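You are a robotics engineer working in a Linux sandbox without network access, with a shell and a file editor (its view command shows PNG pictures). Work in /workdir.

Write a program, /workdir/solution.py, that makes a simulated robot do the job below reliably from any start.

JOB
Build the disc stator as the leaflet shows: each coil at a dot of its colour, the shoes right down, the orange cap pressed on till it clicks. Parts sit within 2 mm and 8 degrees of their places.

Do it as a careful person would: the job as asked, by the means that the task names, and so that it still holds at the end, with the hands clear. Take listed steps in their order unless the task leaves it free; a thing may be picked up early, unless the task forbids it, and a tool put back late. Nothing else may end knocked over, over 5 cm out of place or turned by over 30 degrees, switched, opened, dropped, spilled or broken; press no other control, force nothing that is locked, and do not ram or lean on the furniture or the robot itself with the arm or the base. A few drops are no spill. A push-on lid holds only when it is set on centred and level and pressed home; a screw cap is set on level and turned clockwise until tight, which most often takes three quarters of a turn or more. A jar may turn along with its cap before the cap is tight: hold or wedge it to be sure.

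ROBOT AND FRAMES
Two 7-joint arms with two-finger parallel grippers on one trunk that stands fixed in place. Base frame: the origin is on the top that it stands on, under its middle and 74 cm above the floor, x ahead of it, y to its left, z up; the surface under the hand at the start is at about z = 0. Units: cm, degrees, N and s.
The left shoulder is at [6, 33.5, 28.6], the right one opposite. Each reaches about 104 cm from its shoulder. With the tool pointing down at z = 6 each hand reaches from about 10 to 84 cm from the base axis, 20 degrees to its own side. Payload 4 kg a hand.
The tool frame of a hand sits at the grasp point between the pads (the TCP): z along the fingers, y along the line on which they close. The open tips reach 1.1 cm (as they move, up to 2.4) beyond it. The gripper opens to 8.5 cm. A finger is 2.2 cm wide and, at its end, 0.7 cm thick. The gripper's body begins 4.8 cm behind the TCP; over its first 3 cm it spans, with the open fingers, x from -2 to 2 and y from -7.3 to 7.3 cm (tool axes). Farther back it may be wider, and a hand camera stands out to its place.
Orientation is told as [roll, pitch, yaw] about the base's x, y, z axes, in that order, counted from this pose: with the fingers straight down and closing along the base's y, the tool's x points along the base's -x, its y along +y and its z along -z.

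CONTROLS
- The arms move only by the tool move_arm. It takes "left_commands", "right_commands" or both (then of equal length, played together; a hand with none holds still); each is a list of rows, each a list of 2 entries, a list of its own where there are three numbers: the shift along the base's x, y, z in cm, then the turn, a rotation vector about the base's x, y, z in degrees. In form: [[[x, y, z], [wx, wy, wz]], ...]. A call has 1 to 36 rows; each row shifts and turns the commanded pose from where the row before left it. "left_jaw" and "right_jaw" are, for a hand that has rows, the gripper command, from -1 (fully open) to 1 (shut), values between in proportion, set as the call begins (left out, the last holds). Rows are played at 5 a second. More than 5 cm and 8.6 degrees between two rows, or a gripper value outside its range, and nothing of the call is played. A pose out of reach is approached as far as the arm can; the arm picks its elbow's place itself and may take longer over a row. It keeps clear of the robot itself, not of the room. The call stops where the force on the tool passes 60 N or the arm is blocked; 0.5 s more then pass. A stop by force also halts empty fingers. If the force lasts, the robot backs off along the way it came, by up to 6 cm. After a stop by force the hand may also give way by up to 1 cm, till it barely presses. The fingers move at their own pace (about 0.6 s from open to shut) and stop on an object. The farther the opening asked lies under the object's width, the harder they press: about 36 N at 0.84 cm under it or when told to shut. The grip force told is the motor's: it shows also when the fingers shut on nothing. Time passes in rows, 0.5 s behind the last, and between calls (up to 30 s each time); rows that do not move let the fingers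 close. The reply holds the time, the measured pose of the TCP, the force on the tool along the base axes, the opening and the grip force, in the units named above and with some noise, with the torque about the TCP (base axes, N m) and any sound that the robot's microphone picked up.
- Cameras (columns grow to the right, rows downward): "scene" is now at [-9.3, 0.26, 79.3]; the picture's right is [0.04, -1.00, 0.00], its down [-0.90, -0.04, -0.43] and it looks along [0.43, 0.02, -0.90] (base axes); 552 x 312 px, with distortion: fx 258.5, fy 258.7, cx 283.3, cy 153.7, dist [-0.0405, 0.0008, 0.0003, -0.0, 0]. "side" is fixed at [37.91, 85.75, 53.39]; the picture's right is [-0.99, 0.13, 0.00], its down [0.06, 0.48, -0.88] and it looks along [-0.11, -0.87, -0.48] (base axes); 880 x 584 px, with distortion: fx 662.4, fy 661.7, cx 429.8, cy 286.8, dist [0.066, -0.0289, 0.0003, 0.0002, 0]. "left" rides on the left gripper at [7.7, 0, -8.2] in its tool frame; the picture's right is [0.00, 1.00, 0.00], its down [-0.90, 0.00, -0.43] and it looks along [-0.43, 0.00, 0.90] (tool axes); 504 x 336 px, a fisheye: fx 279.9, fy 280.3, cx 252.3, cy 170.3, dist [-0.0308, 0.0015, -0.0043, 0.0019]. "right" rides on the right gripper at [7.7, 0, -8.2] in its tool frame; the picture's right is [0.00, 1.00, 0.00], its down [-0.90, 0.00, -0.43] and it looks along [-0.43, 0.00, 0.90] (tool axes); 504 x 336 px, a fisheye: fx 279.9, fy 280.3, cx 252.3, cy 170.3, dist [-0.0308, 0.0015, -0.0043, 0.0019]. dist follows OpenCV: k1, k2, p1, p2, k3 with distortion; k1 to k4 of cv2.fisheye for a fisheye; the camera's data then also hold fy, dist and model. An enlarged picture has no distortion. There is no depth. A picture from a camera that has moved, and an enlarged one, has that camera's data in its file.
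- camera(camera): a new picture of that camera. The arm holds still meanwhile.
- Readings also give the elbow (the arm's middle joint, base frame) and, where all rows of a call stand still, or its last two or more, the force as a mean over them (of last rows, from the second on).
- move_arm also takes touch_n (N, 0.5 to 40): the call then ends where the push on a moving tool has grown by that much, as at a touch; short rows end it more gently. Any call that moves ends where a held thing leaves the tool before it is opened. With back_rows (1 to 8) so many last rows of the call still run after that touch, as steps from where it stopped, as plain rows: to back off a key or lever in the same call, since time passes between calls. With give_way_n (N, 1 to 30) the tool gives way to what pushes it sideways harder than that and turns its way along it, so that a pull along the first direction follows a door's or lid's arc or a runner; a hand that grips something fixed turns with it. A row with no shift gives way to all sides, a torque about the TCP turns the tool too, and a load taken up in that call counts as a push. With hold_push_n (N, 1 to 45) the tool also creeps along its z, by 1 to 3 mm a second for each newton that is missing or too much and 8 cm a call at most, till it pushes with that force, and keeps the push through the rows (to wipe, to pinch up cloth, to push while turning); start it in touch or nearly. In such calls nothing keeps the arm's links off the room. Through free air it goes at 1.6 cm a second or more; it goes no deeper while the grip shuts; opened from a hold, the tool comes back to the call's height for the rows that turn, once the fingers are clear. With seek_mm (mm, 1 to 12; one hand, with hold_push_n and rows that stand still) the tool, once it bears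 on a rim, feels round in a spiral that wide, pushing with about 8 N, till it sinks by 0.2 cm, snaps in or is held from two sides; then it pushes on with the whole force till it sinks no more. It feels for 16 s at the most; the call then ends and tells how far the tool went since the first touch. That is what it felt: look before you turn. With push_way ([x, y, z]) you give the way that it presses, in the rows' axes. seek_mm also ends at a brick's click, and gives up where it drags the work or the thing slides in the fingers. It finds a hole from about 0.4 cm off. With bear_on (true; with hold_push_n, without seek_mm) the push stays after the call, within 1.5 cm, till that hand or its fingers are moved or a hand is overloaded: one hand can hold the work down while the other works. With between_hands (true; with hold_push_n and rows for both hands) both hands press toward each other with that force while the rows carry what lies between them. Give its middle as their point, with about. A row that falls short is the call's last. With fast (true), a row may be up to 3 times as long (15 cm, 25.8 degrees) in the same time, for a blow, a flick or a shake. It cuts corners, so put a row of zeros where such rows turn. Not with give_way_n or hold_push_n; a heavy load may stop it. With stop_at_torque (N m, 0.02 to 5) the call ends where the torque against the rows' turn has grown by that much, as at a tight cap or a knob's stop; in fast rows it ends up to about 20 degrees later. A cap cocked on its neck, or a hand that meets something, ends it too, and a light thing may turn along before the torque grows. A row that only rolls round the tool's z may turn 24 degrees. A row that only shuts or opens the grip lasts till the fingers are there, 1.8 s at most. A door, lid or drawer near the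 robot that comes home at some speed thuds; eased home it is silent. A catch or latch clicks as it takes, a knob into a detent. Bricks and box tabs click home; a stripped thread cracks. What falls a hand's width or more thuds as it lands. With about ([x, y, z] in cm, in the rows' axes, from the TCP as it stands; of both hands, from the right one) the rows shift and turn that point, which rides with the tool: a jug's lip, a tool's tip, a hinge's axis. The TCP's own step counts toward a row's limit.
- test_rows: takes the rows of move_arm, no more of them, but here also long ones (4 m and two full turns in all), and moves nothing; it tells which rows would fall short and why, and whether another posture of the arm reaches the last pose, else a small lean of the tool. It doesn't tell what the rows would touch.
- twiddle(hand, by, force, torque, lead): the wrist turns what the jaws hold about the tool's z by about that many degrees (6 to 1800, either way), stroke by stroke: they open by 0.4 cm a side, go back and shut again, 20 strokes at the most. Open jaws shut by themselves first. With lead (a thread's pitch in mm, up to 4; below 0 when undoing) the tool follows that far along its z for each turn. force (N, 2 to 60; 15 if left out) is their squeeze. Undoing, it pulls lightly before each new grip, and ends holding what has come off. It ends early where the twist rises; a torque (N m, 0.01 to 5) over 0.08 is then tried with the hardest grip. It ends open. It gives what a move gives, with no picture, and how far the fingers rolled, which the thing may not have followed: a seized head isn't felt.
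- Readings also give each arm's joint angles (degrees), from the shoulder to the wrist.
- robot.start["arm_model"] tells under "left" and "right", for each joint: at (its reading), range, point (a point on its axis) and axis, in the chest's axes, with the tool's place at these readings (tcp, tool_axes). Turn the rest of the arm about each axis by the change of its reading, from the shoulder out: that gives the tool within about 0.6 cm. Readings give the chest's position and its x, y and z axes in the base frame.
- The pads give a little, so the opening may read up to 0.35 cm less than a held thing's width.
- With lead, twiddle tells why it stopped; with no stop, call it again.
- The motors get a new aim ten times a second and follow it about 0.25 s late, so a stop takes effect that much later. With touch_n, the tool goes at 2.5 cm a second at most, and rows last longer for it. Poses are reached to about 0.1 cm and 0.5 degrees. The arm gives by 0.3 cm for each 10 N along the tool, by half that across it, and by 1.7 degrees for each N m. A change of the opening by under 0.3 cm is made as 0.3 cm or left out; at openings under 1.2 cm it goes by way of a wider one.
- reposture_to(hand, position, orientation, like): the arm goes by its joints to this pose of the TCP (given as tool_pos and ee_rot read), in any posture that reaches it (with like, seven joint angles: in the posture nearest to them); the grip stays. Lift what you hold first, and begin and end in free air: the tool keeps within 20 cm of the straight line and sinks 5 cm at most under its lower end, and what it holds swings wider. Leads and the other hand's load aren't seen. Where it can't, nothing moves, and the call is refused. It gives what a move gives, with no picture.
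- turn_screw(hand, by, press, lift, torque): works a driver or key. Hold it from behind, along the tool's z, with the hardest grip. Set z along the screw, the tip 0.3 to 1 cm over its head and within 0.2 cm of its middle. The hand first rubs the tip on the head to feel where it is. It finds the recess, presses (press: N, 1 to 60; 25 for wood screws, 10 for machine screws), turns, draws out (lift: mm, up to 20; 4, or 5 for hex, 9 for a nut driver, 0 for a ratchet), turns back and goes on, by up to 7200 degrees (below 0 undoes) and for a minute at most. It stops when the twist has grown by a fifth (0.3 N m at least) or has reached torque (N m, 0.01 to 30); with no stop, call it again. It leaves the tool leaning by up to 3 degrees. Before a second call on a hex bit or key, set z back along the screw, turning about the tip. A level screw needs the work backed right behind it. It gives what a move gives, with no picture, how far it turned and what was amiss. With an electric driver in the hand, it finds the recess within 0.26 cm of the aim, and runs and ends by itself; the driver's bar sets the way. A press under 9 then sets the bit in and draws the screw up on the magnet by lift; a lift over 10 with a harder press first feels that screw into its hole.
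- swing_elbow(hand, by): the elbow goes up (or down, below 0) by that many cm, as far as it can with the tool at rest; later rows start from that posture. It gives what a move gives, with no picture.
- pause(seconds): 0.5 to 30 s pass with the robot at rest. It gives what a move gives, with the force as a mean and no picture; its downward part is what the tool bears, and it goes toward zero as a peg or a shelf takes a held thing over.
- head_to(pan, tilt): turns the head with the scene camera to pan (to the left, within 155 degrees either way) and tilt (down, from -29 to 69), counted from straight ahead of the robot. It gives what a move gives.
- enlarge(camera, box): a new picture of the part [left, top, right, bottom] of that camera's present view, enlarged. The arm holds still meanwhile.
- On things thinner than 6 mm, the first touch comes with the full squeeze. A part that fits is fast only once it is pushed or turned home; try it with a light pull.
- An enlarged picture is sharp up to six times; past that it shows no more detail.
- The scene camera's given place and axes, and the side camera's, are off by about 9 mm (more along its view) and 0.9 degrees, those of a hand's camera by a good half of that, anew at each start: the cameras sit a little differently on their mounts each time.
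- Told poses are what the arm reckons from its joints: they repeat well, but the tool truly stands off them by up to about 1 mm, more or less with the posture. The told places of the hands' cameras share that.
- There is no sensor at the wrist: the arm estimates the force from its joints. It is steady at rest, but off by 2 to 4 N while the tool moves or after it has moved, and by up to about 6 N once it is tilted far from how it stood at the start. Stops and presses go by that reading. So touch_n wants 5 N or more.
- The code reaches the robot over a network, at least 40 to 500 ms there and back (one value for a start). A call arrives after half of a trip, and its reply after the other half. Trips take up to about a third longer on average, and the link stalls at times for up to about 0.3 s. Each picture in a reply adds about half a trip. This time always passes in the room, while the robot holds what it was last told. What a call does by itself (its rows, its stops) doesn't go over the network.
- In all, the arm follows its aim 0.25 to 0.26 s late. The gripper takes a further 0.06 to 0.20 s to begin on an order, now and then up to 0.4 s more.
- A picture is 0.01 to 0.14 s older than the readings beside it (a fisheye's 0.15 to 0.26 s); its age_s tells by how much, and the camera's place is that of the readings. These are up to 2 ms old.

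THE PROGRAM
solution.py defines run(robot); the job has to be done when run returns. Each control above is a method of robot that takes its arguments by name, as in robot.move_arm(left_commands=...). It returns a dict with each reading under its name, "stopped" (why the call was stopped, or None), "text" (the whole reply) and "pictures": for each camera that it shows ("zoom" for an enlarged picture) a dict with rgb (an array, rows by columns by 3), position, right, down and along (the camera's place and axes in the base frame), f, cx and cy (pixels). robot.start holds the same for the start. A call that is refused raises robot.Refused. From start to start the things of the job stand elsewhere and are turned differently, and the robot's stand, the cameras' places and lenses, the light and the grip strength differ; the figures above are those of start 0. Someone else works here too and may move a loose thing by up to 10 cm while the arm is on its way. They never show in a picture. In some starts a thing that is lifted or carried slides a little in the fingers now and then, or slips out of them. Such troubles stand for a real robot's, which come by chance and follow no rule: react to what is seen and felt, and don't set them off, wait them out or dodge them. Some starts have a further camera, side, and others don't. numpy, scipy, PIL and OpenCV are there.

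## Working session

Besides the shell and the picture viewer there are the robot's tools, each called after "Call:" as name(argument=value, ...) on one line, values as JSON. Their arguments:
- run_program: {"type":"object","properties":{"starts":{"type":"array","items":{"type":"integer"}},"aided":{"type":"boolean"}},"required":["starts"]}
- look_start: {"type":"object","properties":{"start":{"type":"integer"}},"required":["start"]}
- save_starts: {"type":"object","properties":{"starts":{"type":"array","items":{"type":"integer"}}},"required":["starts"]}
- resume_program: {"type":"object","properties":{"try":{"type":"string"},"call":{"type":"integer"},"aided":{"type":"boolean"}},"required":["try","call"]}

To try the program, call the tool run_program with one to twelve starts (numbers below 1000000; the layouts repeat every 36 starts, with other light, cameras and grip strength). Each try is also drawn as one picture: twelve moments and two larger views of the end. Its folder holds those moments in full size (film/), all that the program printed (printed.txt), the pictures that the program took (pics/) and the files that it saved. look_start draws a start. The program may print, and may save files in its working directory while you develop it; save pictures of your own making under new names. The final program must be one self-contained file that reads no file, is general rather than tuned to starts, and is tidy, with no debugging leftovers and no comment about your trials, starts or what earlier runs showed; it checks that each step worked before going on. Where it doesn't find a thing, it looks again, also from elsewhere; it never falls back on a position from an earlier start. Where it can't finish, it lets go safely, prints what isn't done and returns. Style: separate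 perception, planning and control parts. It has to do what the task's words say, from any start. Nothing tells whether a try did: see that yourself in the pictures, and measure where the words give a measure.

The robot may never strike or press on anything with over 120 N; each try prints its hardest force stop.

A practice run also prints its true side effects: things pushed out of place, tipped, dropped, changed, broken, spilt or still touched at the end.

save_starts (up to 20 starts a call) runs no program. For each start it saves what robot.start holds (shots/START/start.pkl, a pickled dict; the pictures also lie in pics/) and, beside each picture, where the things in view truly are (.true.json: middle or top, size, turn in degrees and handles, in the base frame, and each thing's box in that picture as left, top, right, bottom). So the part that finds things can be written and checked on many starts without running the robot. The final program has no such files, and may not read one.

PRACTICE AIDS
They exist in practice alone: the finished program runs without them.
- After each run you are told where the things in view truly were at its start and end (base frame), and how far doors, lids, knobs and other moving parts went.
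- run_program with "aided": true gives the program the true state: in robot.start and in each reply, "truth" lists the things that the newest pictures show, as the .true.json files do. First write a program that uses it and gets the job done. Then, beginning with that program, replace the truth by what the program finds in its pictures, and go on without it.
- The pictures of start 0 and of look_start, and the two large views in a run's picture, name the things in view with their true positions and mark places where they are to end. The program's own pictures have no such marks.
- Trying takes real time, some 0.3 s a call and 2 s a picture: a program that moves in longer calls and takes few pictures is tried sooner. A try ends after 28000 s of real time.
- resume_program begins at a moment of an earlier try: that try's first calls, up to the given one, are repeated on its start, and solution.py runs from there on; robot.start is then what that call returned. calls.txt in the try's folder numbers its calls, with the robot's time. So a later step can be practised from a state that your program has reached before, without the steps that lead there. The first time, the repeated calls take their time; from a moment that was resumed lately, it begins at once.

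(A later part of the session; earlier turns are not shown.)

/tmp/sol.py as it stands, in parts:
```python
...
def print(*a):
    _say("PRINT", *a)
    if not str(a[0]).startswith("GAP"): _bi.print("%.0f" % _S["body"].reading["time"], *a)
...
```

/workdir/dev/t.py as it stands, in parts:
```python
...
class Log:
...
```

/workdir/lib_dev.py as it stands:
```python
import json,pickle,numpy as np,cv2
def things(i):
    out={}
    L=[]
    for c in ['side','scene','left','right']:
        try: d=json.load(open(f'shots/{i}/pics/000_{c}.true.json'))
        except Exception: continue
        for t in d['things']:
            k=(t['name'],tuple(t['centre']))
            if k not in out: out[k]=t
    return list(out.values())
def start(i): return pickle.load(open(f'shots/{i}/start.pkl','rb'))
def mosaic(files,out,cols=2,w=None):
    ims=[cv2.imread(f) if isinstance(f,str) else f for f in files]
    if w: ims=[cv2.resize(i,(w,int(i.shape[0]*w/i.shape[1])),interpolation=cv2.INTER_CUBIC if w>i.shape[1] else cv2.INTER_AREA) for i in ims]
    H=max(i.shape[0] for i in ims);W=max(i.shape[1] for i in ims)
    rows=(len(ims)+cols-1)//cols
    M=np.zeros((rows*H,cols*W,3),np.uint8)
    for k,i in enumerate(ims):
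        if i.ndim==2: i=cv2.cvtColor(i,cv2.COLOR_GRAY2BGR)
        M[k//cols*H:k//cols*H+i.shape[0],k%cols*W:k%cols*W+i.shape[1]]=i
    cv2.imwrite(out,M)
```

```bash
cd /workdir && cat src/s7* src/s8*
```

```text
# =============================================================================
# Looking
# =============================================================================

PLAUSIBLE = 0.34        # the least score at which a sighting is taken in


class Scout:
    """Takes pictures and keeps the bench up to date with them."""

    def __init__(self, body, bench, mover):
        self.body, self.bench, self.mover = body, bench, mover

    def use(self, hand):
        """Brings an arm out, with its camera calibrated."""
        self.mover.use(hand)
        if hand not in self.body.mounts:
            self.calibrate()

    def overview(self, pan, tilt):
        self.body.call("head_to", pan=float(pan), tilt=float(tilt))
        return self.body.picture("scene")

    def find_fixtures(self):
        """Finds the nest, the leaflet and the tray with the head's camera."""
        bench = self.bench
        for pan, tilt in ((0, 55), (40, 55), (-40, 55), (0, 40), (80, 60), (-80, 60)):
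            view = View(self.overview(pan, tilt), self.body.tints["scene"])
            centre = view.on_level(view.size * (0.5, 0.65), 0)
            nests = [nest for nest in sightings(view, NEST, centre, 50) if nest.score > 0.6]
            if nests:
                break
        else:
            raise Failure("the nest with the yoke was not found")
        bench.nest = Thing(NEST, nests[0].levelled([0]))
        bench.yoke = Thing(YOKE, bench.nest.pose)
        bench.leaflet = find_leaflet(view, bench.nest)
        self.find_tray(view, bench.nest.middle, 42, 0.5)

    def find_tray(self, view, centre, radius, doubt):
        bench = self.bench
        for tray in sightings(view, TRAY, centre, radius, [bench.leaflet]):
            least = bench.tray.score - 0.2 * bench.tray.doubt if bench.tray else 0.4
            if tray.score > least and distance(tray.pose, bench.nest.pose) > 12:
                bench.tray = Thing(TRAY, tray.levelled([0]), tray.score, doubt)

    def survey(self, shapes, pan=0):
        """Looks over the bench for loose parts, in enlarged pictures of the head's camera."""
        bench, centre = self.bench, self.bench.nest.middle
        self.mover.park()
        picture = self.overview(0.5 * np.degrees(np.arctan2(centre[1], centre[0])) + pan, 55)
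        tint = self.body.tints["scene"]
        nests = [nest for nest in matches(View(picture, tint), NEST, centre, 5) if nest.score > 0.5]
        correction = make_pose((centre - nests[0].middle) * (1, 1, 0) if nests else (0, 0, 0))
        whole, cover = View(picture, tint, correction), [bench.leaflet, Thing(COVER, bench.yoke.pose)]
        found = sightings(whole, DISC, centre, 45, cover)[:1] if DISC in shapes else []
        cover += found
        places = centre + grid(WORK_RADIUS, 4)
        for box in tiles(whole.project(places[whole.clear(places, cover)]), whole.size):
            view = View(self.body.picture("scene", box), tint, correction)
            corners = view.on_level(view.size * np.array([(0, 0), (0, 1), (1, 0), (1, 1)]), 0)
            middle = corners.mean(0)
            radius = min(40, np.linalg.norm(corners - middle, axis=1).max())
            for shape in shapes:
                if shape is not DISC:
                    found += sightings(view, shape, middle, radius, cover, 8 if shape is SHOE else 3,
                                       shape.rests if shape is SHOE or bench.built else None)
        bench.note([thing for thing in found
                    if thing.score > PLAUSIBLE and distance(thing.middle, centre) < WORK_RADIUS], 0.6)

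    def viewpoint(self, hand, point, away, like=None, but=()):
        like = self.body.tool(hand) if like is None else like
        return self.mover.space(hand, but).viewpoint(point, away, like, hand_balls(8.5))

    def look_at(self, point, away, like=None, opening=None, hands=HANDS):
        """Brings a hand's camera over a point, if it can with the arm that is out, or the first one named."""
        first = hands[0] if len(hands) == 1 else self.mover.hand
        for hand in sorted(hands, key=lambda hand: (hand != first, distance(self.body.linkages[hand].shoulder, point))):
            for length in (away, away + 8):
                pose = self.viewpoint(hand, point, length, like)
                if pose is not None:
                    if hand != self.mover.hand:
                        self.use(hand)
                    return self.mover.travel(pose, opening)
        raise Setback("a place is out of the hand cameras' reach")

    def scan(self, shapes, point, twist=0, radius=14):
        """Looks for parts on the table round a point with a hand's camera, turned by twist from how it stands."""
        bench = self.bench
        like = make_pose(rotation=turn(Z, twist)) @ self.mover.tool if twist and self.mover.hand else None
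        self.look_at(point * (1, 1, 0), 27, like, 8.5)
        view = self.body.hand_view(self.mover.hand, point[None] * (1, 1, 0), radius + 2)
        if SHOE in shapes and (not bench.tray or bench.tray.doubt > 0.1):
            self.find_tray(view, point, radius, 0.1)
        cover = [bench.leaflet, Thing(COVER, bench.yoke.pose)]
        for shape in shapes:
            found = sightings(view, shape, point, radius, cover, 9 if shape is SHOE else 4, shape.rests)
            if twist and len(bench.known([shape])) < bench.missing(shape):
                found += sightings(view, shape, point, radius, cover, 3, shape.leanings, PROPPED)
            bench.note([thing for thing in found if thing.score > PLAUSIBLE], 0.3)

    def scan_stator(self, shapes, twist=0):
        """Looks for parts that lie on the stator but are not built in."""
        bench, centre = self.bench, self.bench.yoke.middle
        like = make_pose(rotation=turn(Z, twist)) @ self.mover.tool if self.mover.hand else None
        self.look_at(centre, 24, like, 8.5)
        view = self.body.hand_view(self.mover.hand, centre[None], 11)
        for shape in shapes:
            places, reach = ([centre], 9) if shape is DISC else (blobs(view, shape, centre, 10, (), 9, 3.0), 2)
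            places = [place for place in places
                      if all(part.shape is not shape or distance(part.middle, place) > 1 for part in bench.stator())]
            found = sum((self.identify(view, shape, place, reach)[:1] for place in places[:3]), [])
            bench.note([thing for thing in found if thing.score > PLAUSIBLE], 0.3)

    def identify(self, view, shape, point, reach):
        """Ways in which a loose part may lie near a point, the best first."""
        bench, found = self.bench, []
        floors, stator = bench.floors(shape, point), bench.stator()
        for rests, slack in ((shape.rests, LOOSE if bench.on_stator(point) else RESTING), (shape.leanings, PROPPED)):
            found += [thing for thing in matches(view, shape, point, reach, stator, floors, rests, slack)
                      if all(np.linalg.norm(part.middle - thing.middle) > 1 for part in stator if part.shape is shape)]
            if any(thing.convincing for thing in found):
                break
        return sorted(found, key=credit, reverse=True)

    def look_for(self, thing):
        """Looks for a part near where it was last seen or held."""
        bench, shapes = self.bench, [thing.shape]
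        before = [known.middle for known in bench.known(shapes)]
        for twist in (0, 120):
            if distance(thing.middle, bench.yoke.pose) < 14:
                self.scan_stator(shapes, twist)
            self.scan(shapes, thing.middle, twist)
            if any(known.score > 0.45 and all(distance(known.middle, old) > 2 for old in before)
                   for known in bench.known(shapes)):
                return

    def search(self, shapes):
        """Looks farther and farther afield till a part of one of these shapes is known."""
        bench = self.bench

        def round_about(centre, reach, twist=0):
            places = centre + grid(reach, 17)
            places = places[np.argsort(np.linalg.norm(places - centre, axis=1))]
            return [partial(self.scan, shapes, place, twist) for place in places]

        looks = round_about(bench.tray.middle, 26) if SHOE in shapes and bench.tray else []
        looks += [partial(self.survey, shapes, pan) for pan in (0, 35, -35)]
        looks += [partial(self.scan_stator, shapes), *round_about(bench.yoke.middle, 52), bench.refuted.clear]
        looks += [partial(self.scan_stator, shapes, 120), *round_about(bench.yoke.middle + (8, 8, 0), 52, 90)]
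        for look in looks:
            if bench.known(shapes):
                return
            with contextlib.suppress(Setback):
                look()
        if not bench.known(shapes):
            raise Failure(f"no {' or '.join(shape.name for shape in shapes)} was found")

    def calibrate(self):
        """Measures the yoke from several sides, and with it how the hand's camera is mounted."""
        body, bench, hand = self.body, self.bench, self.mover.hand
        linkage, centre = body.linkages[hand], bench.yoke.middle
        out = centre - linkage.shoulder
        bearing = np.degrees(np.arctan2(out[1], out[0])) + 180
        way = -linkage.signs[6] * np.sign(body.joints(hand)[6])
        views, yokes = [], []
        for yaw, away, aside in ((130, 24, (0, 0)), (45, 17, (-4, 3)), (-45, 23, (-3, -4)), (-130, 16, (0, 0))):
            like = make_pose(rotation=turn(Z, bearing + way * yaw) @ TOOL_DOWN)
            self.look_at(centre - like[:3, :2] @ aside, away, like, 8.5, [hand])
            view = body.hand_view(hand, carry(bench.yoke.pose, YOKE.corners), 1 if views else 3)
            found = matches(view, YOKE, centre, 2 if views else 4, bench.stator(), slack=LOOSE)
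            if found and found[0].score > 0.4:
                views.append(view)
                yokes.append(found[0])
                centre = found[0].middle
        if len(views) < 3:
            raise Setback("the yoke could not be measured")
        mount, pose, _ = calibrate(views, yokes, bench.stator())
        body.mounts[hand] = mount
        if bench.dots is None:
            shift = (pose[:3, 3] - bench.nest.pose[:3, 3]) * (1, 1, 0)
            for thing in bench.obstacles():
                thing.pose = shifted(thing.pose, shift)
            bench.yoke.pose = pose
            for view in views:
                view.pose = view.tool @ mount @ inverse(view.tool) @ view.told
            bench.dots = dot_colours(views, bench.yoke)

    def inspect(self, thing, like=None, hands=HANDS):
        """Looks closely at a loose part and its neighbours: the view, and the ways in which it may lie."""
        bench, shape = self.bench, thing.shape
        self.look_at(thing.middle, 15 + 1.5 * shape.radius, like, hands=hands)
        view = self.body.hand_view(self.mover.hand, thing.middle[None], shape.radius + 6)
        found = self.identify(view, shape, thing.middle, 2.5)
        if not found or found[0].score < PLAUSIBLE:
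            bench.refute(thing)
            if thing.score > 0.5:
                bench.lost.append(thing)
            raise Setback(f"the {shape.name} is not where it was")
        thing.pose, thing.score, thing.doubt = bench.resting(found[0]), found[0].score, 0
        for other in bench.loose:
            if other.doubt and distance(other.middle, thing.middle) < 7.5 and view.shows(other.middle, 30):
                seen = matches(view, other.shape, other.middle, 1.5, floors=bench.floors(other.shape, other.middle)[:1])
                if seen and seen[0].score > 0.5:
                    other.pose, other.doubt = bench.resting(seen[0]), 0.1
        return view, [option for option in found[:8] if credit(option) > 0.4 * credit(found[0])]

    def confirm(self, thing, first, options):
        """Settles a part's pose with a second view."""
        bench, shape = self.bench, thing.shape
        view = self.body.hand_view(self.mover.hand, thing.middle[None], shape.radius + 3)

        def best_of(things):
            views, stator = [first, view], bench.stator()
            return max((judged(views, fit(views, option, PROPPED, stator, reach=0.4), stator) for option in things),
                       key=credit)

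        best = best_of(options)
        if not best.convincing:
            best = best_of([best, *self.identify(view, shape, thing.middle, 2)[:6]])
        if best.score < 0.28:
            raise Setback(f"the {shape.name} does not lie as it seemed to")
        close = fit([view], Thing(shape, bench.resting(best)), RESTING, bench.stator(), reach=0.4)
        thing.pose, thing.score = bench.resting(close if close.score > best.score - 0.15 else best), best.score

    def measure_load(self, points=np.zeros((0, 3))):
        """Measures how the held part sits in the fingers, in a picture that shows the points too."""
        mover, tool = self.mover, self.mover.tool
        part = Thing(mover.load.shape, tool @ mover.load.pose)
        view = self.body.hand_view(mover.hand, np.vstack([points, carry(part.pose, part.shape.corners)]), 0.8)
        part = refit(view, part, (0.3, 0.05, 0.15, 0.7, 3, 1.5), (), tool[:3, :3])
        if part.score > 0.3:
            mover.load = Thing(part.shape, inverse(tool) @ part.pose, part.score)
        return view, part

    def measure_yoke(self, view, others=()):
        """Brings the yoke's pose up to date, as it can turn and shift a little in its nest."""
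        bench = self.bench
        yoke = fit([view], bench.yoke, (0.2, 0.2, 0.1, 0.15, 0.15, 1.5), [*others, *bench.stator()], reach=0.3)
        if yoke.score > 0.25:
            bench.yoke.pose = flat_pose(*yoke.pose[:3, 3], yaw_of(yoke.pose))

    def measure_hover(self, seat):
        """Measures the held part and the yoke under it in one picture."""
        yoke = self.bench.yoke
        rim = carry(yoke.pose, YOKE.corners)
        near = np.linalg.norm(rim - (yoke.pose @ seat)[:3, 3], axis=1) < 9
        view, part = self.measure_load(rim[near & ((rim - yoke.middle) @ self.mover.tool[:3, 0] > -2)])
        self.measure_yoke(view, [part])

    def measure_seated(self, shape, seat):
        """A part as it shows at its seat, from where the hand is."""
        bench = self.bench
        view = self.body.hand_view(self.mover.hand, carry(bench.yoke.pose, YOKE.corners), 0.5)
        self.measure_yoke(view, [Thing(shape, bench.yoke.pose @ seat)])
        others = [bench.yoke, *bench.stator()]
        tries = [Thing(shape, shifted(bench.yoke.pose @ seat, height * Z)) for height in (0, 0.6, 1.2, 2.0)]
        found = [judged([view], fit([view], thing, (0.15, 0.15, 0.5, 2, 2, 3), others), others) for thing in tries]
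        return max(found, key=lambda thing: thing.score)


# =============================================================================
# The job
# =============================================================================

STEPS = [[DISC], list(COILS.values()), [SHOE], [RING], [CAP]]
PATIENCE = 30           # rounds without progress after which the job is given up


class Planner:
    """Chooses what to take next, with which hand, and where to bring it."""

    def __init__(self, bench, mover):
        self.bench, self.mover = bench, mover

    def price(self, plan):
        return plan.cost + 15 * (plan.hand != self.mover.hand) + 45 * (not plan.seats)

    def fitting(self, thing, but):
        seats = [self.bench.yoke.pose @ seat for seat in self.bench.seats(thing.shape)]
        plans = [plan_fitting(self.mover.space(hand, but), hand, thing, seats) for hand in HANDS]
        return min(filter(None, plans), key=self.price, default=None)

    def free_spots(self, thing, count):
        """Roomy places within easy reach, and what each costs."""
        spots, space = self.bench.spots(), self.mover.space("left", [thing])
        footprint = np.insert(grid(thing.shape.radius, 0.8) + 0.3 * Z, 3, 0, axis=1)
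        gaps = space.gaps(make_pose(spots), footprint, space.blocks)
        reach = np.array([np.linalg.norm((spots - arm.shoulder)[:, :2], axis=1)
                          for arm in self.mover.body.linkages.values()])
        costs = np.maximum(0, np.abs(reach - 45) - 15).sum(0) + 0.1 * np.linalg.norm(spots - thing.middle, axis=1)
        costs += np.where(gaps > 0.7, 8 * (4 - gaps), np.inf)
        order = np.argsort(costs)[:count]
        return spots[order], costs[order]

    def shifting(self, thing):
        """A plan to stand a thing where it can be taken from above, or at least to lay it down less tilted."""
        spots, costs = self.free_spots(thing, 12)
        for _ in range(4):
            plans = [plan_shifting(self.mover.space(hand, [thing]), hand, thing, spots, costs) for hand in HANDS]
            plan = min(filter(None, plans), key=self.price, default=None)
            if plan is None:
                return None
            standing = Thing(thing.shape, Thing(thing.shape, plan.goal).levelled([0]))
            onward = self.fitting(standing, [thing])
            plan.cost += onward.cost if onward else 100
            if onward or not standing.upright:
                break
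            costs[np.linalg.norm((spots - standing.middle)[:, :2], axis=1) < 4] += 100
        return plan

    def laying(self):
        """Where to set the held part down."""
        mover = self.mover
        thing = Thing(mover.load.shape, mover.tool @ mover.load.pose)
        goal, cost = plan_laying(mover.space(mover.hand), thing, mover.tool, mover.grip, *self.free_spots(thing, 20))
        if cost == np.inf:
            raise Failure(f"there is no place to set the {thing.shape.name} down")
        return goal

    def plan(self, thing):
        plans = [self.fitting(thing, [thing])]
        if not plans[0] or self.price(plans[0]) > 65:
            plans.append(self.shifting(thing))
        return min(filter(None, plans), key=self.price, default=None)

    def choose(self, things):
        """A part that is in the way on the stator, or else the one that is easiest to fit and surest to be there."""
        def trouble(thing):
            plan = self.fitting(thing, [thing])
            doubt = 200 * max(0, 0.55 - thing.score) + 60 * thing.setbacks
            return (self.price(plan) if plan else 100) + doubt - 250 * self.bench.on_stator(thing.middle)

        return min(things, key=trouble)


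class Job:
    def __init__(self, robot):
        self.body, self.bench = Body(robot), Bench()
        self.mover = Mover(self.body, self.bench)
        self.scout = Scout(self.body, self.bench, self.mover)
        self.planner = Planner(self.bench, self.mover)

    def carry_out(self):
        try:
            self.prepare()
            for shapes in STEPS:
                self.complete(shapes)
        except (Setback, Failure) as trouble:
            print(f"Stopped: {trouble}.")
        self.withdraw()
        missing = [f"{self.bench.missing(shape)} x {shape.name}" for shape in PARTS if self.bench.missing(shape)]
        print(f"Not fitted: {', '.join(missing)}." if missing else "The stator is built.")

    def withdraw(self):
        """Puts down whatever is still held, and takes the hand clear."""
        mover = self.mover
        with contextlib.suppress(Setback):
            if mover.load:
                mover.feel((shifted(mover.tool, -mover.tool[2, 3] * Z), 0.45))
                mover.let_go(mover.grip + TIGHT_PLAY)
                mover.back_off(STAND_OFF)
        with contextlib.suppress(Setback):
            mover.park()

    def prepare(self):
        self.mover.unfold()
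        self.scout.find_fixtures()
        self.scout.survey(PARTS)

    def complete(self, shapes):
        """Fits all parts of one step of the leaflet."""
        bench, rounds = self.bench, 0
        if SHOE in shapes and (sites := [bench.tray] if bench.tray else bench.known(shapes)):
            with contextlib.suppress(Setback):
                self.scout.scan(shapes, sites[0].middle)
        while wanted := [shape for shape in shapes if bench.missing(shape)]:
            count = len(bench.built)
            try:
                self.advance(wanted)
            except Setback as setback:
                print(f"Trying again: {setback}.")
                if isinstance(setback, Dropped):
                    bench.lost.append(setback.thing)
                    self.mover.lift(4)
            rounds = 0 if len(bench.built) > count else rounds + 1
            if rounds > PATIENCE:
                raise Failure("too many setbacks in a row")

    def advance(self, wanted):
        """Does the next thing: frees the hand, looks for what went astray, or handles a part."""
        bench = self.bench
        if self.mover.load:
            self.set_down(self.planner.laying())
        elif bench.lost:
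            self.scout.look_for(bench.lost.pop())
        else:
            self.scout.search(wanted)
            self.handle(self.planner.choose(bench.known(wanted)))

    def approach(self, thing):
        """Measures a part from two places and ends with the fingers short of it: the plan, and the grasp."""
        mover, scout = self.mover, self.scout
        plan, looked = self.planner.plan(thing), None
        for _ in range(5):
            if plan:
                scout.use(plan.hand)
            if looked != (mover.hand or ""):
                view, options = scout.inspect(thing, plan and plan.grasp, [plan.hand] if plan else HANDS)
                plan, looked = self.planner.plan(thing), mover.hand
                continue
            if plan is None:
                raise Setback(f"no way was found to take the {thing.shape.name}")
            grip = inverse(thing.pose) @ plan.grasp
            mover.travel(plan.grasp @ flat_pose(0, 0, -STAND_OFF), plan.width + plan.play)
            scout.confirm(thing, view, options)
            grasp = thing.pose @ grip
            if np.linalg.norm((grasp - plan.grasp)[:3, 3]) < 0.7 and angle_between(grasp, plan.grasp) < 9:
                return plan, grasp
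            plan = self.planner.plan(thing)
        raise Setback(f"the {thing.shape.name} could not be measured")

    def handle(self, thing):
        """Takes a part and fits it, or moves it to where it can be taken better."""
        bench, mover = self.bench, self.mover
        thing.setbacks += 1
        if thing.setbacks > 3 and thing.score < 0.5:
            return bench.refute(thing)
        seat = bench.seat_near(thing)
        if seat is not None and thing.setbacks % 2:
            self.scout.look_at(thing.middle, 17, opening=5.0)
            bench.loose.remove(thing)
            return self.settle(thing.shape, seat, thing.setbacks)
        plan, grasp = self.approach(thing)
        mover.take(thing, grasp, plan.width, plan.play)
        bench.loose.remove(thing)
        bench.vacated.append(thing.middle)
        self.body.clicks = 0
        mover.lift(max(2.5, bench.on_stator(thing.middle) * (POST_TOP + 1 - thing.pose[2, 3])))
        if not plan.seats:
            return self.set_down(plan.goal)
        seat = min(bench.seats(thing.shape), key=lambda seat: np.abs(bench.yoke.pose @ seat - plan.goal).sum())
        self.fit_in(seat)
        return self.settle(thing.shape, seat)

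    def set_down(self, goal):
        mover = self.mover
        shape = mover.load.shape
        mover.travel(shifted(goal, 2.5 * Z) @ inverse(mover.load.pose))
        self.scout.measure_load()
        tool = goal @ inverse(mover.load.pose)
        mover.feel((shifted(tool, 0.8 * Z), 0.45), (shifted(tool, -0.4 * Z), 0.12))
        mover.let_go(mover.grip + FINGER_PLAY)
        mover.back_off(STAND_OFF)
        self.bench.loose.append(Thing(shape, Thing(shape, goal).levelled([0]), doubt=0.2))

    def fit_in(self, seat):
        """Lines the held part up with its seat, lowers it by touch and lets go."""
        bench, mover = self.bench, self.mover
        shape = mover.load.shape
        entry = (TOOTH_TOP if shape.period == 360 else POST_TOP) - seat[2, 3]
        lowest, enough = {RING: (0.7, 0.95), CAP: (0.1, 0.8)}.get(shape, (-0.3, 0.3))

        def tool_at(height):
            return shifted(bench.yoke.pose @ seat, height * Z) @ inverse(mover.load.pose)

        def gap():
            return (mover.tool @ mover.load.pose)[2, 3] - (bench.yoke.pose @ seat)[2, 3]

        mover.travel(tool_at(entry + 1.5))
        self.scout.measure_hover(seat)
        for _ in range(3):
            mover.slide(tool_at(entry + 0.5))
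            self.scout.measure_hover(seat)
            mover.feel((tool_at(entry + 0.3), 0.1), (tool_at(entry - 0.3), 0.1),
                       (tool_at(max(lowest + 0.05, 0.35)), 0.3), (tool_at(lowest), 0.12))
            print("GAP", shape.name, round(gap(), 2), "entry", round(entry, 2))
            if gap() > enough:
                mover.wiggle()
                print("GAP after seek", round(gap(), 2))
            if gap() <= enough:
                mover.let_go(mover.grip + TIGHT_PLAY)
                return mover.lift(4.5)
            mover.lift(entry + 0.5 - gap(), 0.5)
        mover.lift(1.5)
        raise Setback(f"the {shape.name} does not go in")

    def push_home(self, shape, seat):
        """Presses a part down with the finger tips; the cap harder and harder, till it clicks."""
        mover, clicks = self.mover, self.body.clicks
        opening = 0.0 if shape in (SHOE, CAP) else 2.2
        top = self.bench.yoke.pose @ seat @ flat_pose(0, 0, shape.height + finger_reach(opening))
        poses = top @ make_pose(rotation=turn(Z, range(90, 450, 180 if shape.period == 360 else 15)) @ TOOL_DOWN)
        costs = mover.space(mover.hand).costs(shifted(poses, 4 * Z), hand_balls(opening))
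        pose = poses[np.argmin(costs + [0.1 * angle_between(pose, mover.tool) for pose in poses])]
        mover.travel(shifted(pose, 3.5 * Z), opening)
        mover.feel((shifted(pose, 1.5 * Z), 0.45), (shifted(pose, -0.3 * Z), 0.2))
        print("GAP touch", round(mover.tool[2, 3] - pose[2, 3], 2))
        for force in (15, 25, 35, 45) if shape is CAP else (15,):
            if self.body.clicks == clicks:
                mover.press(force)
                print("GAP press", force, self.body.clicks, round(mover.tool[2, 3] - pose[2, 3], 2))
        mover.lift(4)
        mover.slide(shifted(pose, 3.5 * Z), opening=5.0)

    def settle(self, shape, seat, setbacks=0):
        """Makes sure that a part is right down in its seat; if it is not, it counts as loose again."""
        bench, pushed = self.bench, shape is CAP
        try:
            if pushed:
                self.push_home(shape, seat)
            while True:
                part = self.scout.measure_seated(shape, seat)
                offset = inverse(bench.yoke.pose @ seat) @ part.pose
                print("GAP seated", round(part.score, 2), offset[:3, 3].round(2), spin_of(offset[:3, :3]).round(1))
                down = part.score > 0.3 and offset[2, 3] < 0.25 and tilt_of(offset) < 5
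                if self.body.clicks if shape is CAP else down:
                    return bench.built.append(Thing(shape, seat))
                if pushed or part.score < 0.3 or offset[2, 3] > 1.0:
                    raise Setback(f"the {shape.name} is not down in its seat")
                pushed = True
                self.push_home(shape, seat)
        except Setback:
            bench.loose.append(Thing(shape, bench.yoke.pose @ seat, setbacks=setbacks))
            raise


def run(robot):
    Job(robot).carry_out()
```

```bash
cd /workdir && cat dev/hook.py dev/t.py dev/lg.sh dev/resume.sh dev/ed.py; ls runs
```

```text
# ---- development logging ----
import pickle as _pk, time as _tm, builtins as _bi, traceback as _tb
_LOG = open("log.txt", "w"); _EV = []; _S = {}
def _say(*a):
    b = _S.get("body"); _bi.print("%6.1f %4.0f" % (b.reading["time"] if b else 0, _tm.time() - _S.setdefault("t0", _tm.time())), *a, file=_LOG, flush=True)
def print(*a):
    _say("PRINT", *a)
    if not str(a[0]).startswith("GAP"): _bi.print("%.0f" % _S["body"].reading["time"], *a)
def _r(v, n=2): return np.round(np.asarray(v, float), n).tolist()
def _tell(t): return f"{t.shape.name[:9]} {_r(t.pose[:3,3])} yaw {yaw_of(t.pose):.1f} tilt {tilt_of(t.pose):.1f} s {t.score:.2f}"
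def _wrap(owner, name, after=None, before=None):
    old = getattr(owner, name) if owner else globals()[name]
    def new(*a, **k):
        if before: before(*a, **k)
        r = old(*a, **k)
        if after: after(r, *a, **k)
        return r
    setattr(owner, name, new) if owner else globals().__setitem__(name, new)
def _call(r, body, control, **k):
    _S["body"] = body
    if "truth" in r: _S["truth"] = r["truth"]
    if control in ("camera", "enlarge"):
        _S["pic"] = dict(list(r["pictures"].values())[0], camera=k["camera"], call=_S["calls"]); return
    h = k.get("hand") or ("left" if "left_commands" in k else "right")
    opt = {a: (round(b, 2) if isinstance(b, float) else b) for a, b in k.items() if "commands" not in a and a not in ("position", "orientation", "like", "hand")}
    extra = ""
    if r.get("stopped") or "hold_push_n" in k or "heard" in r["text"] or "reach" in r["text"]:
        extra = " || " + " ; ".join(l for l in r["text"].split("\n") if not any(w in l for w in ("_tool_pos", "_ee_rot", "_force:", "_torque", "_opening", "joint angles", "_elbow", "chest ", "head pan", "time:", "joints allow", "mean force"))).replace("the force on the tool changed by as much as was asked; the commanded pose now lies on the row's line, as far along as the tool", "TOUCH")[:420]
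    _say(f"  #{_S['calls']}", control, h[0], len(k.get(h + "_commands", ())), opt or "", _r(r[h + "_tool_pos"]), "F", _r(r[h + "_force"], 0), "o", r[h + "_opening"], "q3 %.0f q7 %.0f" % tuple(np.array(r[h + "_joint angles"])[[2, 6]]), extra)
_wrap(Body, "call", _call, lambda *a, **k: _S.update(calls=_S.get("calls", 0) + 1))
def _view(r, self, picture, *a, **k):
    self.index = next((i for i, e in enumerate(_EV) if e[0] == "view" and e[1]["picture"]["rgb"] is picture["rgb"]), None)
    if self.index is None or _EV[self.index][1]["picture"].get("call"):
        if "pic" in _S and _S["pic"]["rgb"] is picture["rgb"]:
            job = _S["job"]; hand = _S["pic"]["camera"]
            e = dict(picture=_S["pic"], tint=a[0], pose=self.pose, tool=self.tool, opening=job.body.opening(hand) if hand in HANDS else None, truth=_S.get("truth"), by=[f.name for f in _tb.extract_stack()[-7:-2] if f.name != "new"], time=job.body.reading["time"],
                     built=[(t.shape.name, t.pose) for t in job.bench.built], things=[(t.shape.name, t.pose.copy()) for t in job.bench.fixtures() + job.bench.loose], load=job.mover.load and (job.mover.load.shape.name, job.mover.load.pose))
            if self.index is None: self.index = len(_EV); _EV.append(("view", e))
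            else: _EV[self.index] = ("view", e)
_wrap(View, "__init__", _view)
def _fit(r, views, thing, *a, **k):
    by = [f.name for f in _tb.extract_stack()[-5:-2] if f.name not in ("new", "<genexpr>", "<listcomp>")][-1]
    if by not in ("matches", "find_leaflet", "refit"):
        _EV.append(("fit", dict(by=by, views=[v.index for v in views], name=thing.shape.name, start=thing.pose, pose=r.pose, score=r.score)))
        if by == "measure_yoke": _say("fit", by, [v.index for v in views], _tell(r), "moved", _r(r.middle - thing.middle), _r(spin_of(r.pose[:3, :3] @ thing.pose[:3, :3].T), 1))
_wrap(None, "fit", _fit)
def _matches(r, view, shape, *a, **k):
    if view.tool is not None and r:
        _EV.append(("fit", dict(by="matches", views=[view.index], name=shape.name, start=r[0].pose, pose=r[0].pose, score=r[0].score)))
_wrap(None, "matches", _matches)
def _refit(r, view, thing, *a):
    _EV.append(("fit", dict(by="refit", views=[view.index], name=thing.shape.name, start=thing.pose, pose=r.pose, score=r.score)))
    ax = view.tool[:3, :3]
    _say("refit", view.index, _tell(r), "slid", _r((r.middle - thing.middle) @ ax), _r(spin_of(r.pose[:3, :3] @ thing.pose[:3, :3].T) @ ax, 1))
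_wrap(None, "refit", _refit)
_wrap(Planner, "plan", lambda r, p, t: _say("plan", r and (r.hand, "seat" if r.seats else "SHIFT", _r(r.goal[:3, 3], 1), "lean %.0f" % (180 - tilt_of(r.grasp)), "w %.2f cost %.0f" % (r.width, r.cost))))
_wrap(Scout, "scan", lambda r, s, sh, p, *a: _say("scan", _r(p, 0), [_tell(t) for t in s.bench.known(sh)], s.bench.tray and _tell(s.bench.tray)))
_wrap(Scout, "scan_stator", lambda r, s, sh, *a: _say("scan_stator", [_tell(t) for t in s.bench.known(sh)]))
_wrap(Scout, "inspect", lambda r, s, t, *a: _say("inspected", r[0].index, _tell(t), [(round(float(o.score), 2), int(tilt_of(o.pose))) for o in r[1][:4]]))
_wrap(Scout, "confirm", lambda r, s, t, *a: _say("confirmed", _tell(t)))
_wrap(None, "calibrate", lambda r, *a: _say("calibrated", _r(r[0][:3, 3]), _r(spin_of(r[0][:3, :3])), _r(r[1][:3, 3]), "yaw %.2f" % yaw_of(r[1]), "miss %.2f" % r[2]))
_wrap(None, "dot_colours", lambda r, *a: _say("dots", r))
_wrap(Scout, "survey", lambda r, s, *a, **k: [_say("known", _tell(t)) for t in s.bench.fixtures() + s.bench.loose])
def _dump(j):
    b = j.bench; f = lambda t: t and (t.shape.name, t.pose.tolist(), float(t.score), t.doubt)
    return dict(fix=[f(t) for t in (b.nest, b.yoke, b.leaflet, b.tray)], loose=[f(t) for t in b.loose], built=[f(t) for t in b.built], dots=b.dots,
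                vacated=[v.tolist() for v in b.vacated], mounts={h: m.tolist() for h, m in j.body.mounts.items()}, hand=j.mover.hand, calls=_S["calls"],
                pics={h: (t.tolist(), {k: (v.shape if k == "rgb" else np.asarray(v).tolist()) for k, v in p.items()}) for h, (t, p) in j.body.hand_pictures.items()},
                model=_S["model"], tints={k: v.tolist() for k, v in j.body.tints.items()})
def _handle(j, t):
    _say("HANDLE", _tell(t), "after call", _S["calls"]); _bi.print(repr(_dump(j)), file=open("states.txt", "a"))
_wrap(Job, "handle", before=_handle)
def _restore(robot, s):
    shapes = {x.name: x for x in (*PARTS, YOKE, NEST, TRAY, LEAFLET)}; g = lambda t: t and Thing(shapes[t[0]], np.array(t[1]), t[2], t[3])
    pics = {h: dict(p, rgb=np.zeros(p["rgb"], "u1")) for h, (t, p) in s["pics"].items()}
    first = robot.pause(seconds=0.5); robot.start.update(first); robot.start["arm_model"] = s["model"]; robot.start["pictures"] = pics
    j = Job(robot); b = j.bench; _S["calls"] = s["calls"] + 1
    j.body.hand_pictures = {h: (np.array(t), pics[h]) for h, (t, p) in s["pics"].items()}
    b.nest, b.yoke, b.leaflet, b.tray = map(g, s["fix"]); b.loose = list(map(g, s["loose"])); b.built = list(map(g, s["built"])); b.dots = s["dots"]
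    b.vacated = [np.array(v) for v in s["vacated"]]; j.body.mounts = {h: np.array(m) for h, m in s["mounts"].items()}; j.mover.hand = s["hand"]
    j.body.tints = {k: np.array(v, "f4") for k, v in s["tints"].items()}
    j.prepare = lambda: None
    return j
_wrap(Job, "__init__", lambda r, j, robot: _S.update(job=j, body=j.body, model={h: {k: np.asarray(v).tolist() for k, v in robot.start["arm_model"][h].items()} for h in HANDS}))
_run = run
def run(robot):
    t0 = _tm.time()
    try: _restore(robot, _STATE).carry_out() if "_STATE" in globals() else _run(robot)
    except Exception: _say(_tb.format_exc()); _bi.print(_tb.format_exc()[-500:])
    _say("END calls", _S.get("calls"), "real %.0f cpu %.0f" % (_tm.time() - t0, _tm.process_time()))
    for kind, e in _EV:
        if kind == "view": e["picture"] = dict(e["picture"], rgb=cv2.imencode(".png", e["picture"]["rgb"])[1])
    _pk.dump(_EV, open("log.pkl", "wb"))
# offline helpers: from t import *
import sys,glob,pickle,time,json,os
sys.path.insert(0,'/workdir'); sys.path.insert(0,'/workdir/dev')
open('/workdir/dev/sol.py','w').write(''.join(open(f).read() for f in sorted(glob.glob('/workdir/src/s*.py'))))
from sol import *
import sol
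from lib_dev import things,start,mosaic
np.set_printoptions(precision=2,suppress=True,linewidth=160)
def overlay(view,things,others=(),crop=None,size=400):
    """BGR picture with the things' visible edge points."""
    im=np.clip(view.rgb,0,255).astype('u1')[...,::-1].copy(); x0=y0=0
    if crop is not None:
        c=view.project(things[0].middle if crop is True else np.array(crop[0])); h=int(view.scale(things[0].middle if crop is True else np.array(crop[0]))*(things[0].shape.radius*1.5 if crop is True else crop[1]))+4
        x0,y0=int(c[0])-h,int(c[1])-h
        im=cv2.warpAffine(im,np.float32([[1,0,-x0],[0,1,-y0]]),(2*h,2*h))
    sc=size/im.shape[1]; im=cv2.resize(im,None,fx=sc,fy=sc,interpolation=cv2.INTER_CUBIC)
    for t in things:
        seen,w,px,n=outline_in(view,t,[o for o in others if o is not t])
        for u,k in zip(px,w):
            u=(u-(x0,y0)+.5)*sc-.5
            cv2.circle(im,(int(u[0]*16),int(u[1]*16)),14,(255,0,255) if k>.9 else (255,255,0),-1,cv2.LINE_AA,4)
    return im
def label(im,s): cv2.putText(im,s,(3,14),0,.45,(0,0,0),3,cv2.LINE_AA); cv2.putText(im,s,(3,14),0,.45,(255,255,255),1,cv2.LINE_AA); return im
def tell(t): return f"{t.shape.name[:9]} {t.pose[:3,3].round(2).tolist()} yaw {yaw_of(t.pose):.1f} tilt {tilt_of(t.pose):.1f} s {t.score:.2f}"
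SHAPES={s.name:s for s in (*PARTS,YOKE,NEST,TRAY,LEAFLET)}
class Log:
    def __init__(s,run):
        s.dir=run if os.path.isdir(str(run)) else sorted(glob.glob(f'/workdir/runs/{run}*'))[-1]
        s.start=int(s.dir.split('start')[-1].split('_')[0])%36
        s.ev=pickle.load(open(s.dir+'/log.pkl','rb'))
        s.views={i:e for i,(k,e) in enumerate(s.ev) if k=='view'}; s.fits=[e for k,e in s.ev if k=='fit']
    def view(s,i):
        e=s.views[i]; p=dict(e['picture'],rgb=cv2.imdecode(e['picture']['rgb'],1))
        v=View(p,tint_of(start(s.start)['pictures'][p['camera']]) if 'tint' not in e else e['tint'],tool=e['tool'],screens=fingers(e['tool'],e['opening']) if e['tool'] is not None else ()); v.pose=e['pose']; v.index=i; return v
    def built(s,i):
        e=s.views[i]; y=dict(e['things'])['yoke']; return [Thing(SHAPES[n],y@p) for n,p in e['built']]
    def show(s,i,size=400,crop=None):
        T={}
        for f in s.fits:
            if f['views'][-1]==i and (f['name'] not in T or f['score']>T[f['name']].score or f['by']!='confirm'): T[f['name']]=Thing(SHAPES[f['name']],f['pose'],f['score'])
        T=list(T.values())
        return label(overlay(s.view(i),T,T+(s.built(i) if s.views[i]['built'] else []),size=size,crop=crop if T else None),f"{i} {s.views[i]['by'][-2]} "+' '.join('%.2f'%t.score for t in T))
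def detail(view,t,size=520,others=()):
    """contrast-stretched crop, edge map, with per-point agreement (green good, red bad)"""
    c=view.project(t.middle); h=int(view.scale(t.middle)*t.shape.radius*1.15)+4; x0,y0=int(c[0])-h,int(c[1])-h
    W=lambda a:cv2.resize(cv2.warpAffine(a,np.float32([[1,0,-x0],[0,1,-y0]]),(2*h,2*h)),(size,size),interpolation=cv2.INTER_CUBIC)
    im=W(view.rgb)[...,::-1]; lo,hi=np.percentile(im[size//5:-size//5,size//5:-size//5],[1,90]); im=np.clip((im-lo)/(hi-lo)*170+40,0,255).astype('u1').copy()
    e=cv2.cvtColor(np.clip(W(np.linalg.norm(view.edges,axis=2))*255,0,255).astype('u1'),cv2.COLOR_GRAY2BGR)
    seen,w,px,n=outline_in(view,t,others); a=(sample(view.edges,px)*doubled(n)).sum(1)
    for u,k in zip(px,a):
        u=(u-(x0,y0)+.5)*size/2/h-.5
        for o in (im,e): cv2.circle(o,(int(u[0]*16),int(u[1]*16)),24,(0,255,0) if k>.5 else (0,200,255) if k>.25 else (0,0,255),-1,cv2.LINE_AA,4)
    return [im,e]
#!/bin/bash
# lg.sh RUN FROM TO [all] : log lines between sim times
f=$(ls -d /workdir/runs/$1* | tail -1)/log.txt
if [ -n "$4" ]; then awk -v a=$2 -v b=$3 '$1>=a && $1<=b' $f | cut -c1-${4} | awk '{$2="";print}'; else awk -v a=$2 -v b=$3 '$1>=a && $1<=b' $f | grep -v '   #\| known ' | cut -c1-165 | awk '{$2="";print}'; fi
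#!/bin/bash
# resume.sh RUNPREFIX CALL [extra hook files]: builds solution.py that restores the state saved after that call
cd /workdir; d=$(ls -d runs/$1* | tail -1); c=$2; shift; shift
echo "_STATE = $(grep "'calls': $c," $d/states.txt | tail -1)" > dev/_state.py
./build.sh dev hook.py _state.py "$@"; echo $d $c $(wc -c < dev/_state.py)
def sub(p,a,b,n=1):
    import glob; p=glob.glob('/workdir/src/'+p+'*')[0] if '/' not in p else p
    s=open(p).read(); assert a in s,(p,a[:60]); open(p,'w').write(s.replace(a,b) if n==0 else s.replace(a,b,n))
def between(p,a,b,new):
    import glob; p=glob.glob('/workdir/src/'+p+'*')[0] if '/' not in p else p
    s=open(p).read(); i=s.index(a); j=s.index(b,i+1) if b else len(s); open(p,'w').write(s[:i]+new+s[j:])
003_start0
004_start0
005_start0
006_start0
007_start0
008_start12
008_start13
008_start26
009_start0
010_start0
011_start0
012_start0
013_start1
013_start2
014_start12
014_start17
014_start2
014_start4
```

```bash
cd /workdir && cp -r src bak/src_d && grep -H "calibrated" runs/*/log.txt | cut -c1-200; cat > /tmp/c1.py <<'E'
import sys; sys.path.insert(0,'/workdir/dev')
from t import *
for run in ['009_start0','013_start1','013_start2','014_start2','014_start4','014_start12','014_start17']:
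    L=Log(run)
    print(run,[(i,e['picture']['camera'],len(e['built'])) for i,e in L.views.items() if 'calibrate' in e['by']])
print([t for t in things(2) if 'yoke' in t['name']])
E
python3 /tmp/c1.py
```

```text
runs/009_start0/log.txt:  80.5 calibrated [0.25, 0.02, -0.39] [-0.18, -0.23, -0.0] [29.13, 1.97, 0.0] yaw 29.97 miss 0.34
runs/010_start0/log.txt:  68.9   75 calibrated [0.7, -0.22, -0.03] [-0.17, 0.26, -0.17] [29.19, 2.13, 0.0] yaw 30.33 miss 0.37
runs/010_start0/log.txt: 194.1  223 calibrated [0.19, 0.08, -0.35] [0.04, 0.03, -0.18] [29.18, 1.97, 0.0] yaw 29.82 miss 0.31
runs/011_start0/log.txt:  67.5   69 calibrated [0.72, -0.21, -0.02] [-0.1, 0.2, 0.13] [29.18, 2.13, 0.0] yaw 30.05 miss 0.39
runs/011_start0/log.txt: 190.0  224 calibrated [0.2, 0.06, -0.36] [-0.01, 0.05, -0.08] [29.2, 1.9, 0.0] yaw 30.29 miss 0.29
runs/013_start1/log.txt:  95.1  122 calibrated [-0.48, -0.08, 0.35] [-0.14, -0.28, -0.16] [24.25, 16.95, 0.0] yaw 29.77 miss 0.48
runs/013_start1/log.txt: 264.6  378 calibrated [0.99, 0.15, -0.27] [0.16, -0.1, -0.36] [24.2, 17.16, 0.0] yaw 29.63 miss 0.42
runs/013_start2/log.txt:  98.2  125 calibrated [-0.46, -0.49, 0.44] [0.01, 0.62, -0.07] [24.18, 17.02, 0.0] yaw 30.21 miss 0.43
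runs/014_start12/log.txt:  89.3  148 calibrated [0.22, -0.69, 0.26] [0.38, -0.3, 0.01] [29.21, 22.02, 0.0] yaw 30.05 miss 0.41
runs/014_start12/log.txt: 144.6  201 calibrated [-0.4, -0.08, 0.04] [-0.39, 0.64, -0.66] [29.16, 21.96, 0.0] yaw 29.89 miss 0.51
runs/014_start17/log.txt:  82.4  136 calibrated [0.11, 0.16, -1.04] [-0.06, -0.43, -0.73] [47.05, 5.82, 0.0] yaw 60.14 miss 0.34
runs/014_start17/log.txt: 330.5  549 calibrated [0.11, 0.01, -0.38] [0.33, 0.62, -1.52] [46.95, 5.88, 0.0] yaw 61.58 miss 0.39
runs/014_start2/log.txt:  90.2  145 calibrated [-0.39, -0.51, 0.37] [-0.01, 0.4, -0.14] [24.18, 17.02, 0.0] yaw 30.22 miss 0.58
runs/014_start2/log.txt: 203.5  291 calibrated [0.43, -0.22, 0.09] [-0.2, -1.89, -0.44] [24.16, 17.01, 0.0] yaw 30.80 miss 1.40
runs/014_start4/log.txt:  99.0  171 calibrated [-0.17, -0.04, -0.94] [0.29, 0.2, 0.22] [52.96, -5.66, 0.0] yaw 60.09 miss 0.43
runs/014_start4/log.txt: 510.0  856 calibrated [-0.46, -0.13, -0.52] [-0.6, -1.4, 1.03] [53.16, -5.66, 0.0] yaw 58.96 miss 0.53
009_start0 [(11, 'left', 0), (13, 'left', 0), (15, 'left', 0), (17, 'left', 0)]
013_start1 [(11, 'right', 0), (13, 'right', 0), (15, 'right', 0), (17, 'right', 0), (97, 'left', 4), (99, 'left', 4), (101, 'left', 4), (103, 'left', 4)]
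013_start2 [(11, 'right', 0), (13, 'right', 0), (15, 'right', 0), (17, 'right', 0)]
014_start2 [(11, 'right', 0), (13, 'right', 0), (15, 'right', 0), (17, 'right', 0), (75, 'left', 3), (77, 'left', 3), (79, 'left', 3), (81, 'left', 3)]
014_start4 [(14, 'right', 0), (16, 'right', 0), (18, 'right', 0), (20, 'right', 0), (313, 'left', 10), (315, 'left', 10), (317, 'left', 10), (319, 'left', 10)]
014_start12 [(11, 'left', 0), (13, 'left', 0), (15, 'left', 0), (17, 'left', 0), (36, 'right', 1), (38, 'right', 1), (40, 'right', 1), (42, 'right', 1)]
014_start17 [(11, 'right', 0), (13, 'right', 0), (15, 'right', 0), (17, 'right', 0), (163, 'left', 7), (165, 'left', 7), (167, 'left', 7), (169, 'left', 7)]
[{'name': 'toothed stator yoke', 'centre': [24.2, 17.0, 3.0], 'size': [14.0, 14.0, 4.7], 'yaw': -90.0, 'tilt': 0, 'foot_top_z': [0.6, 5.3], 'box': [380, 271, 475, 330]}]
```

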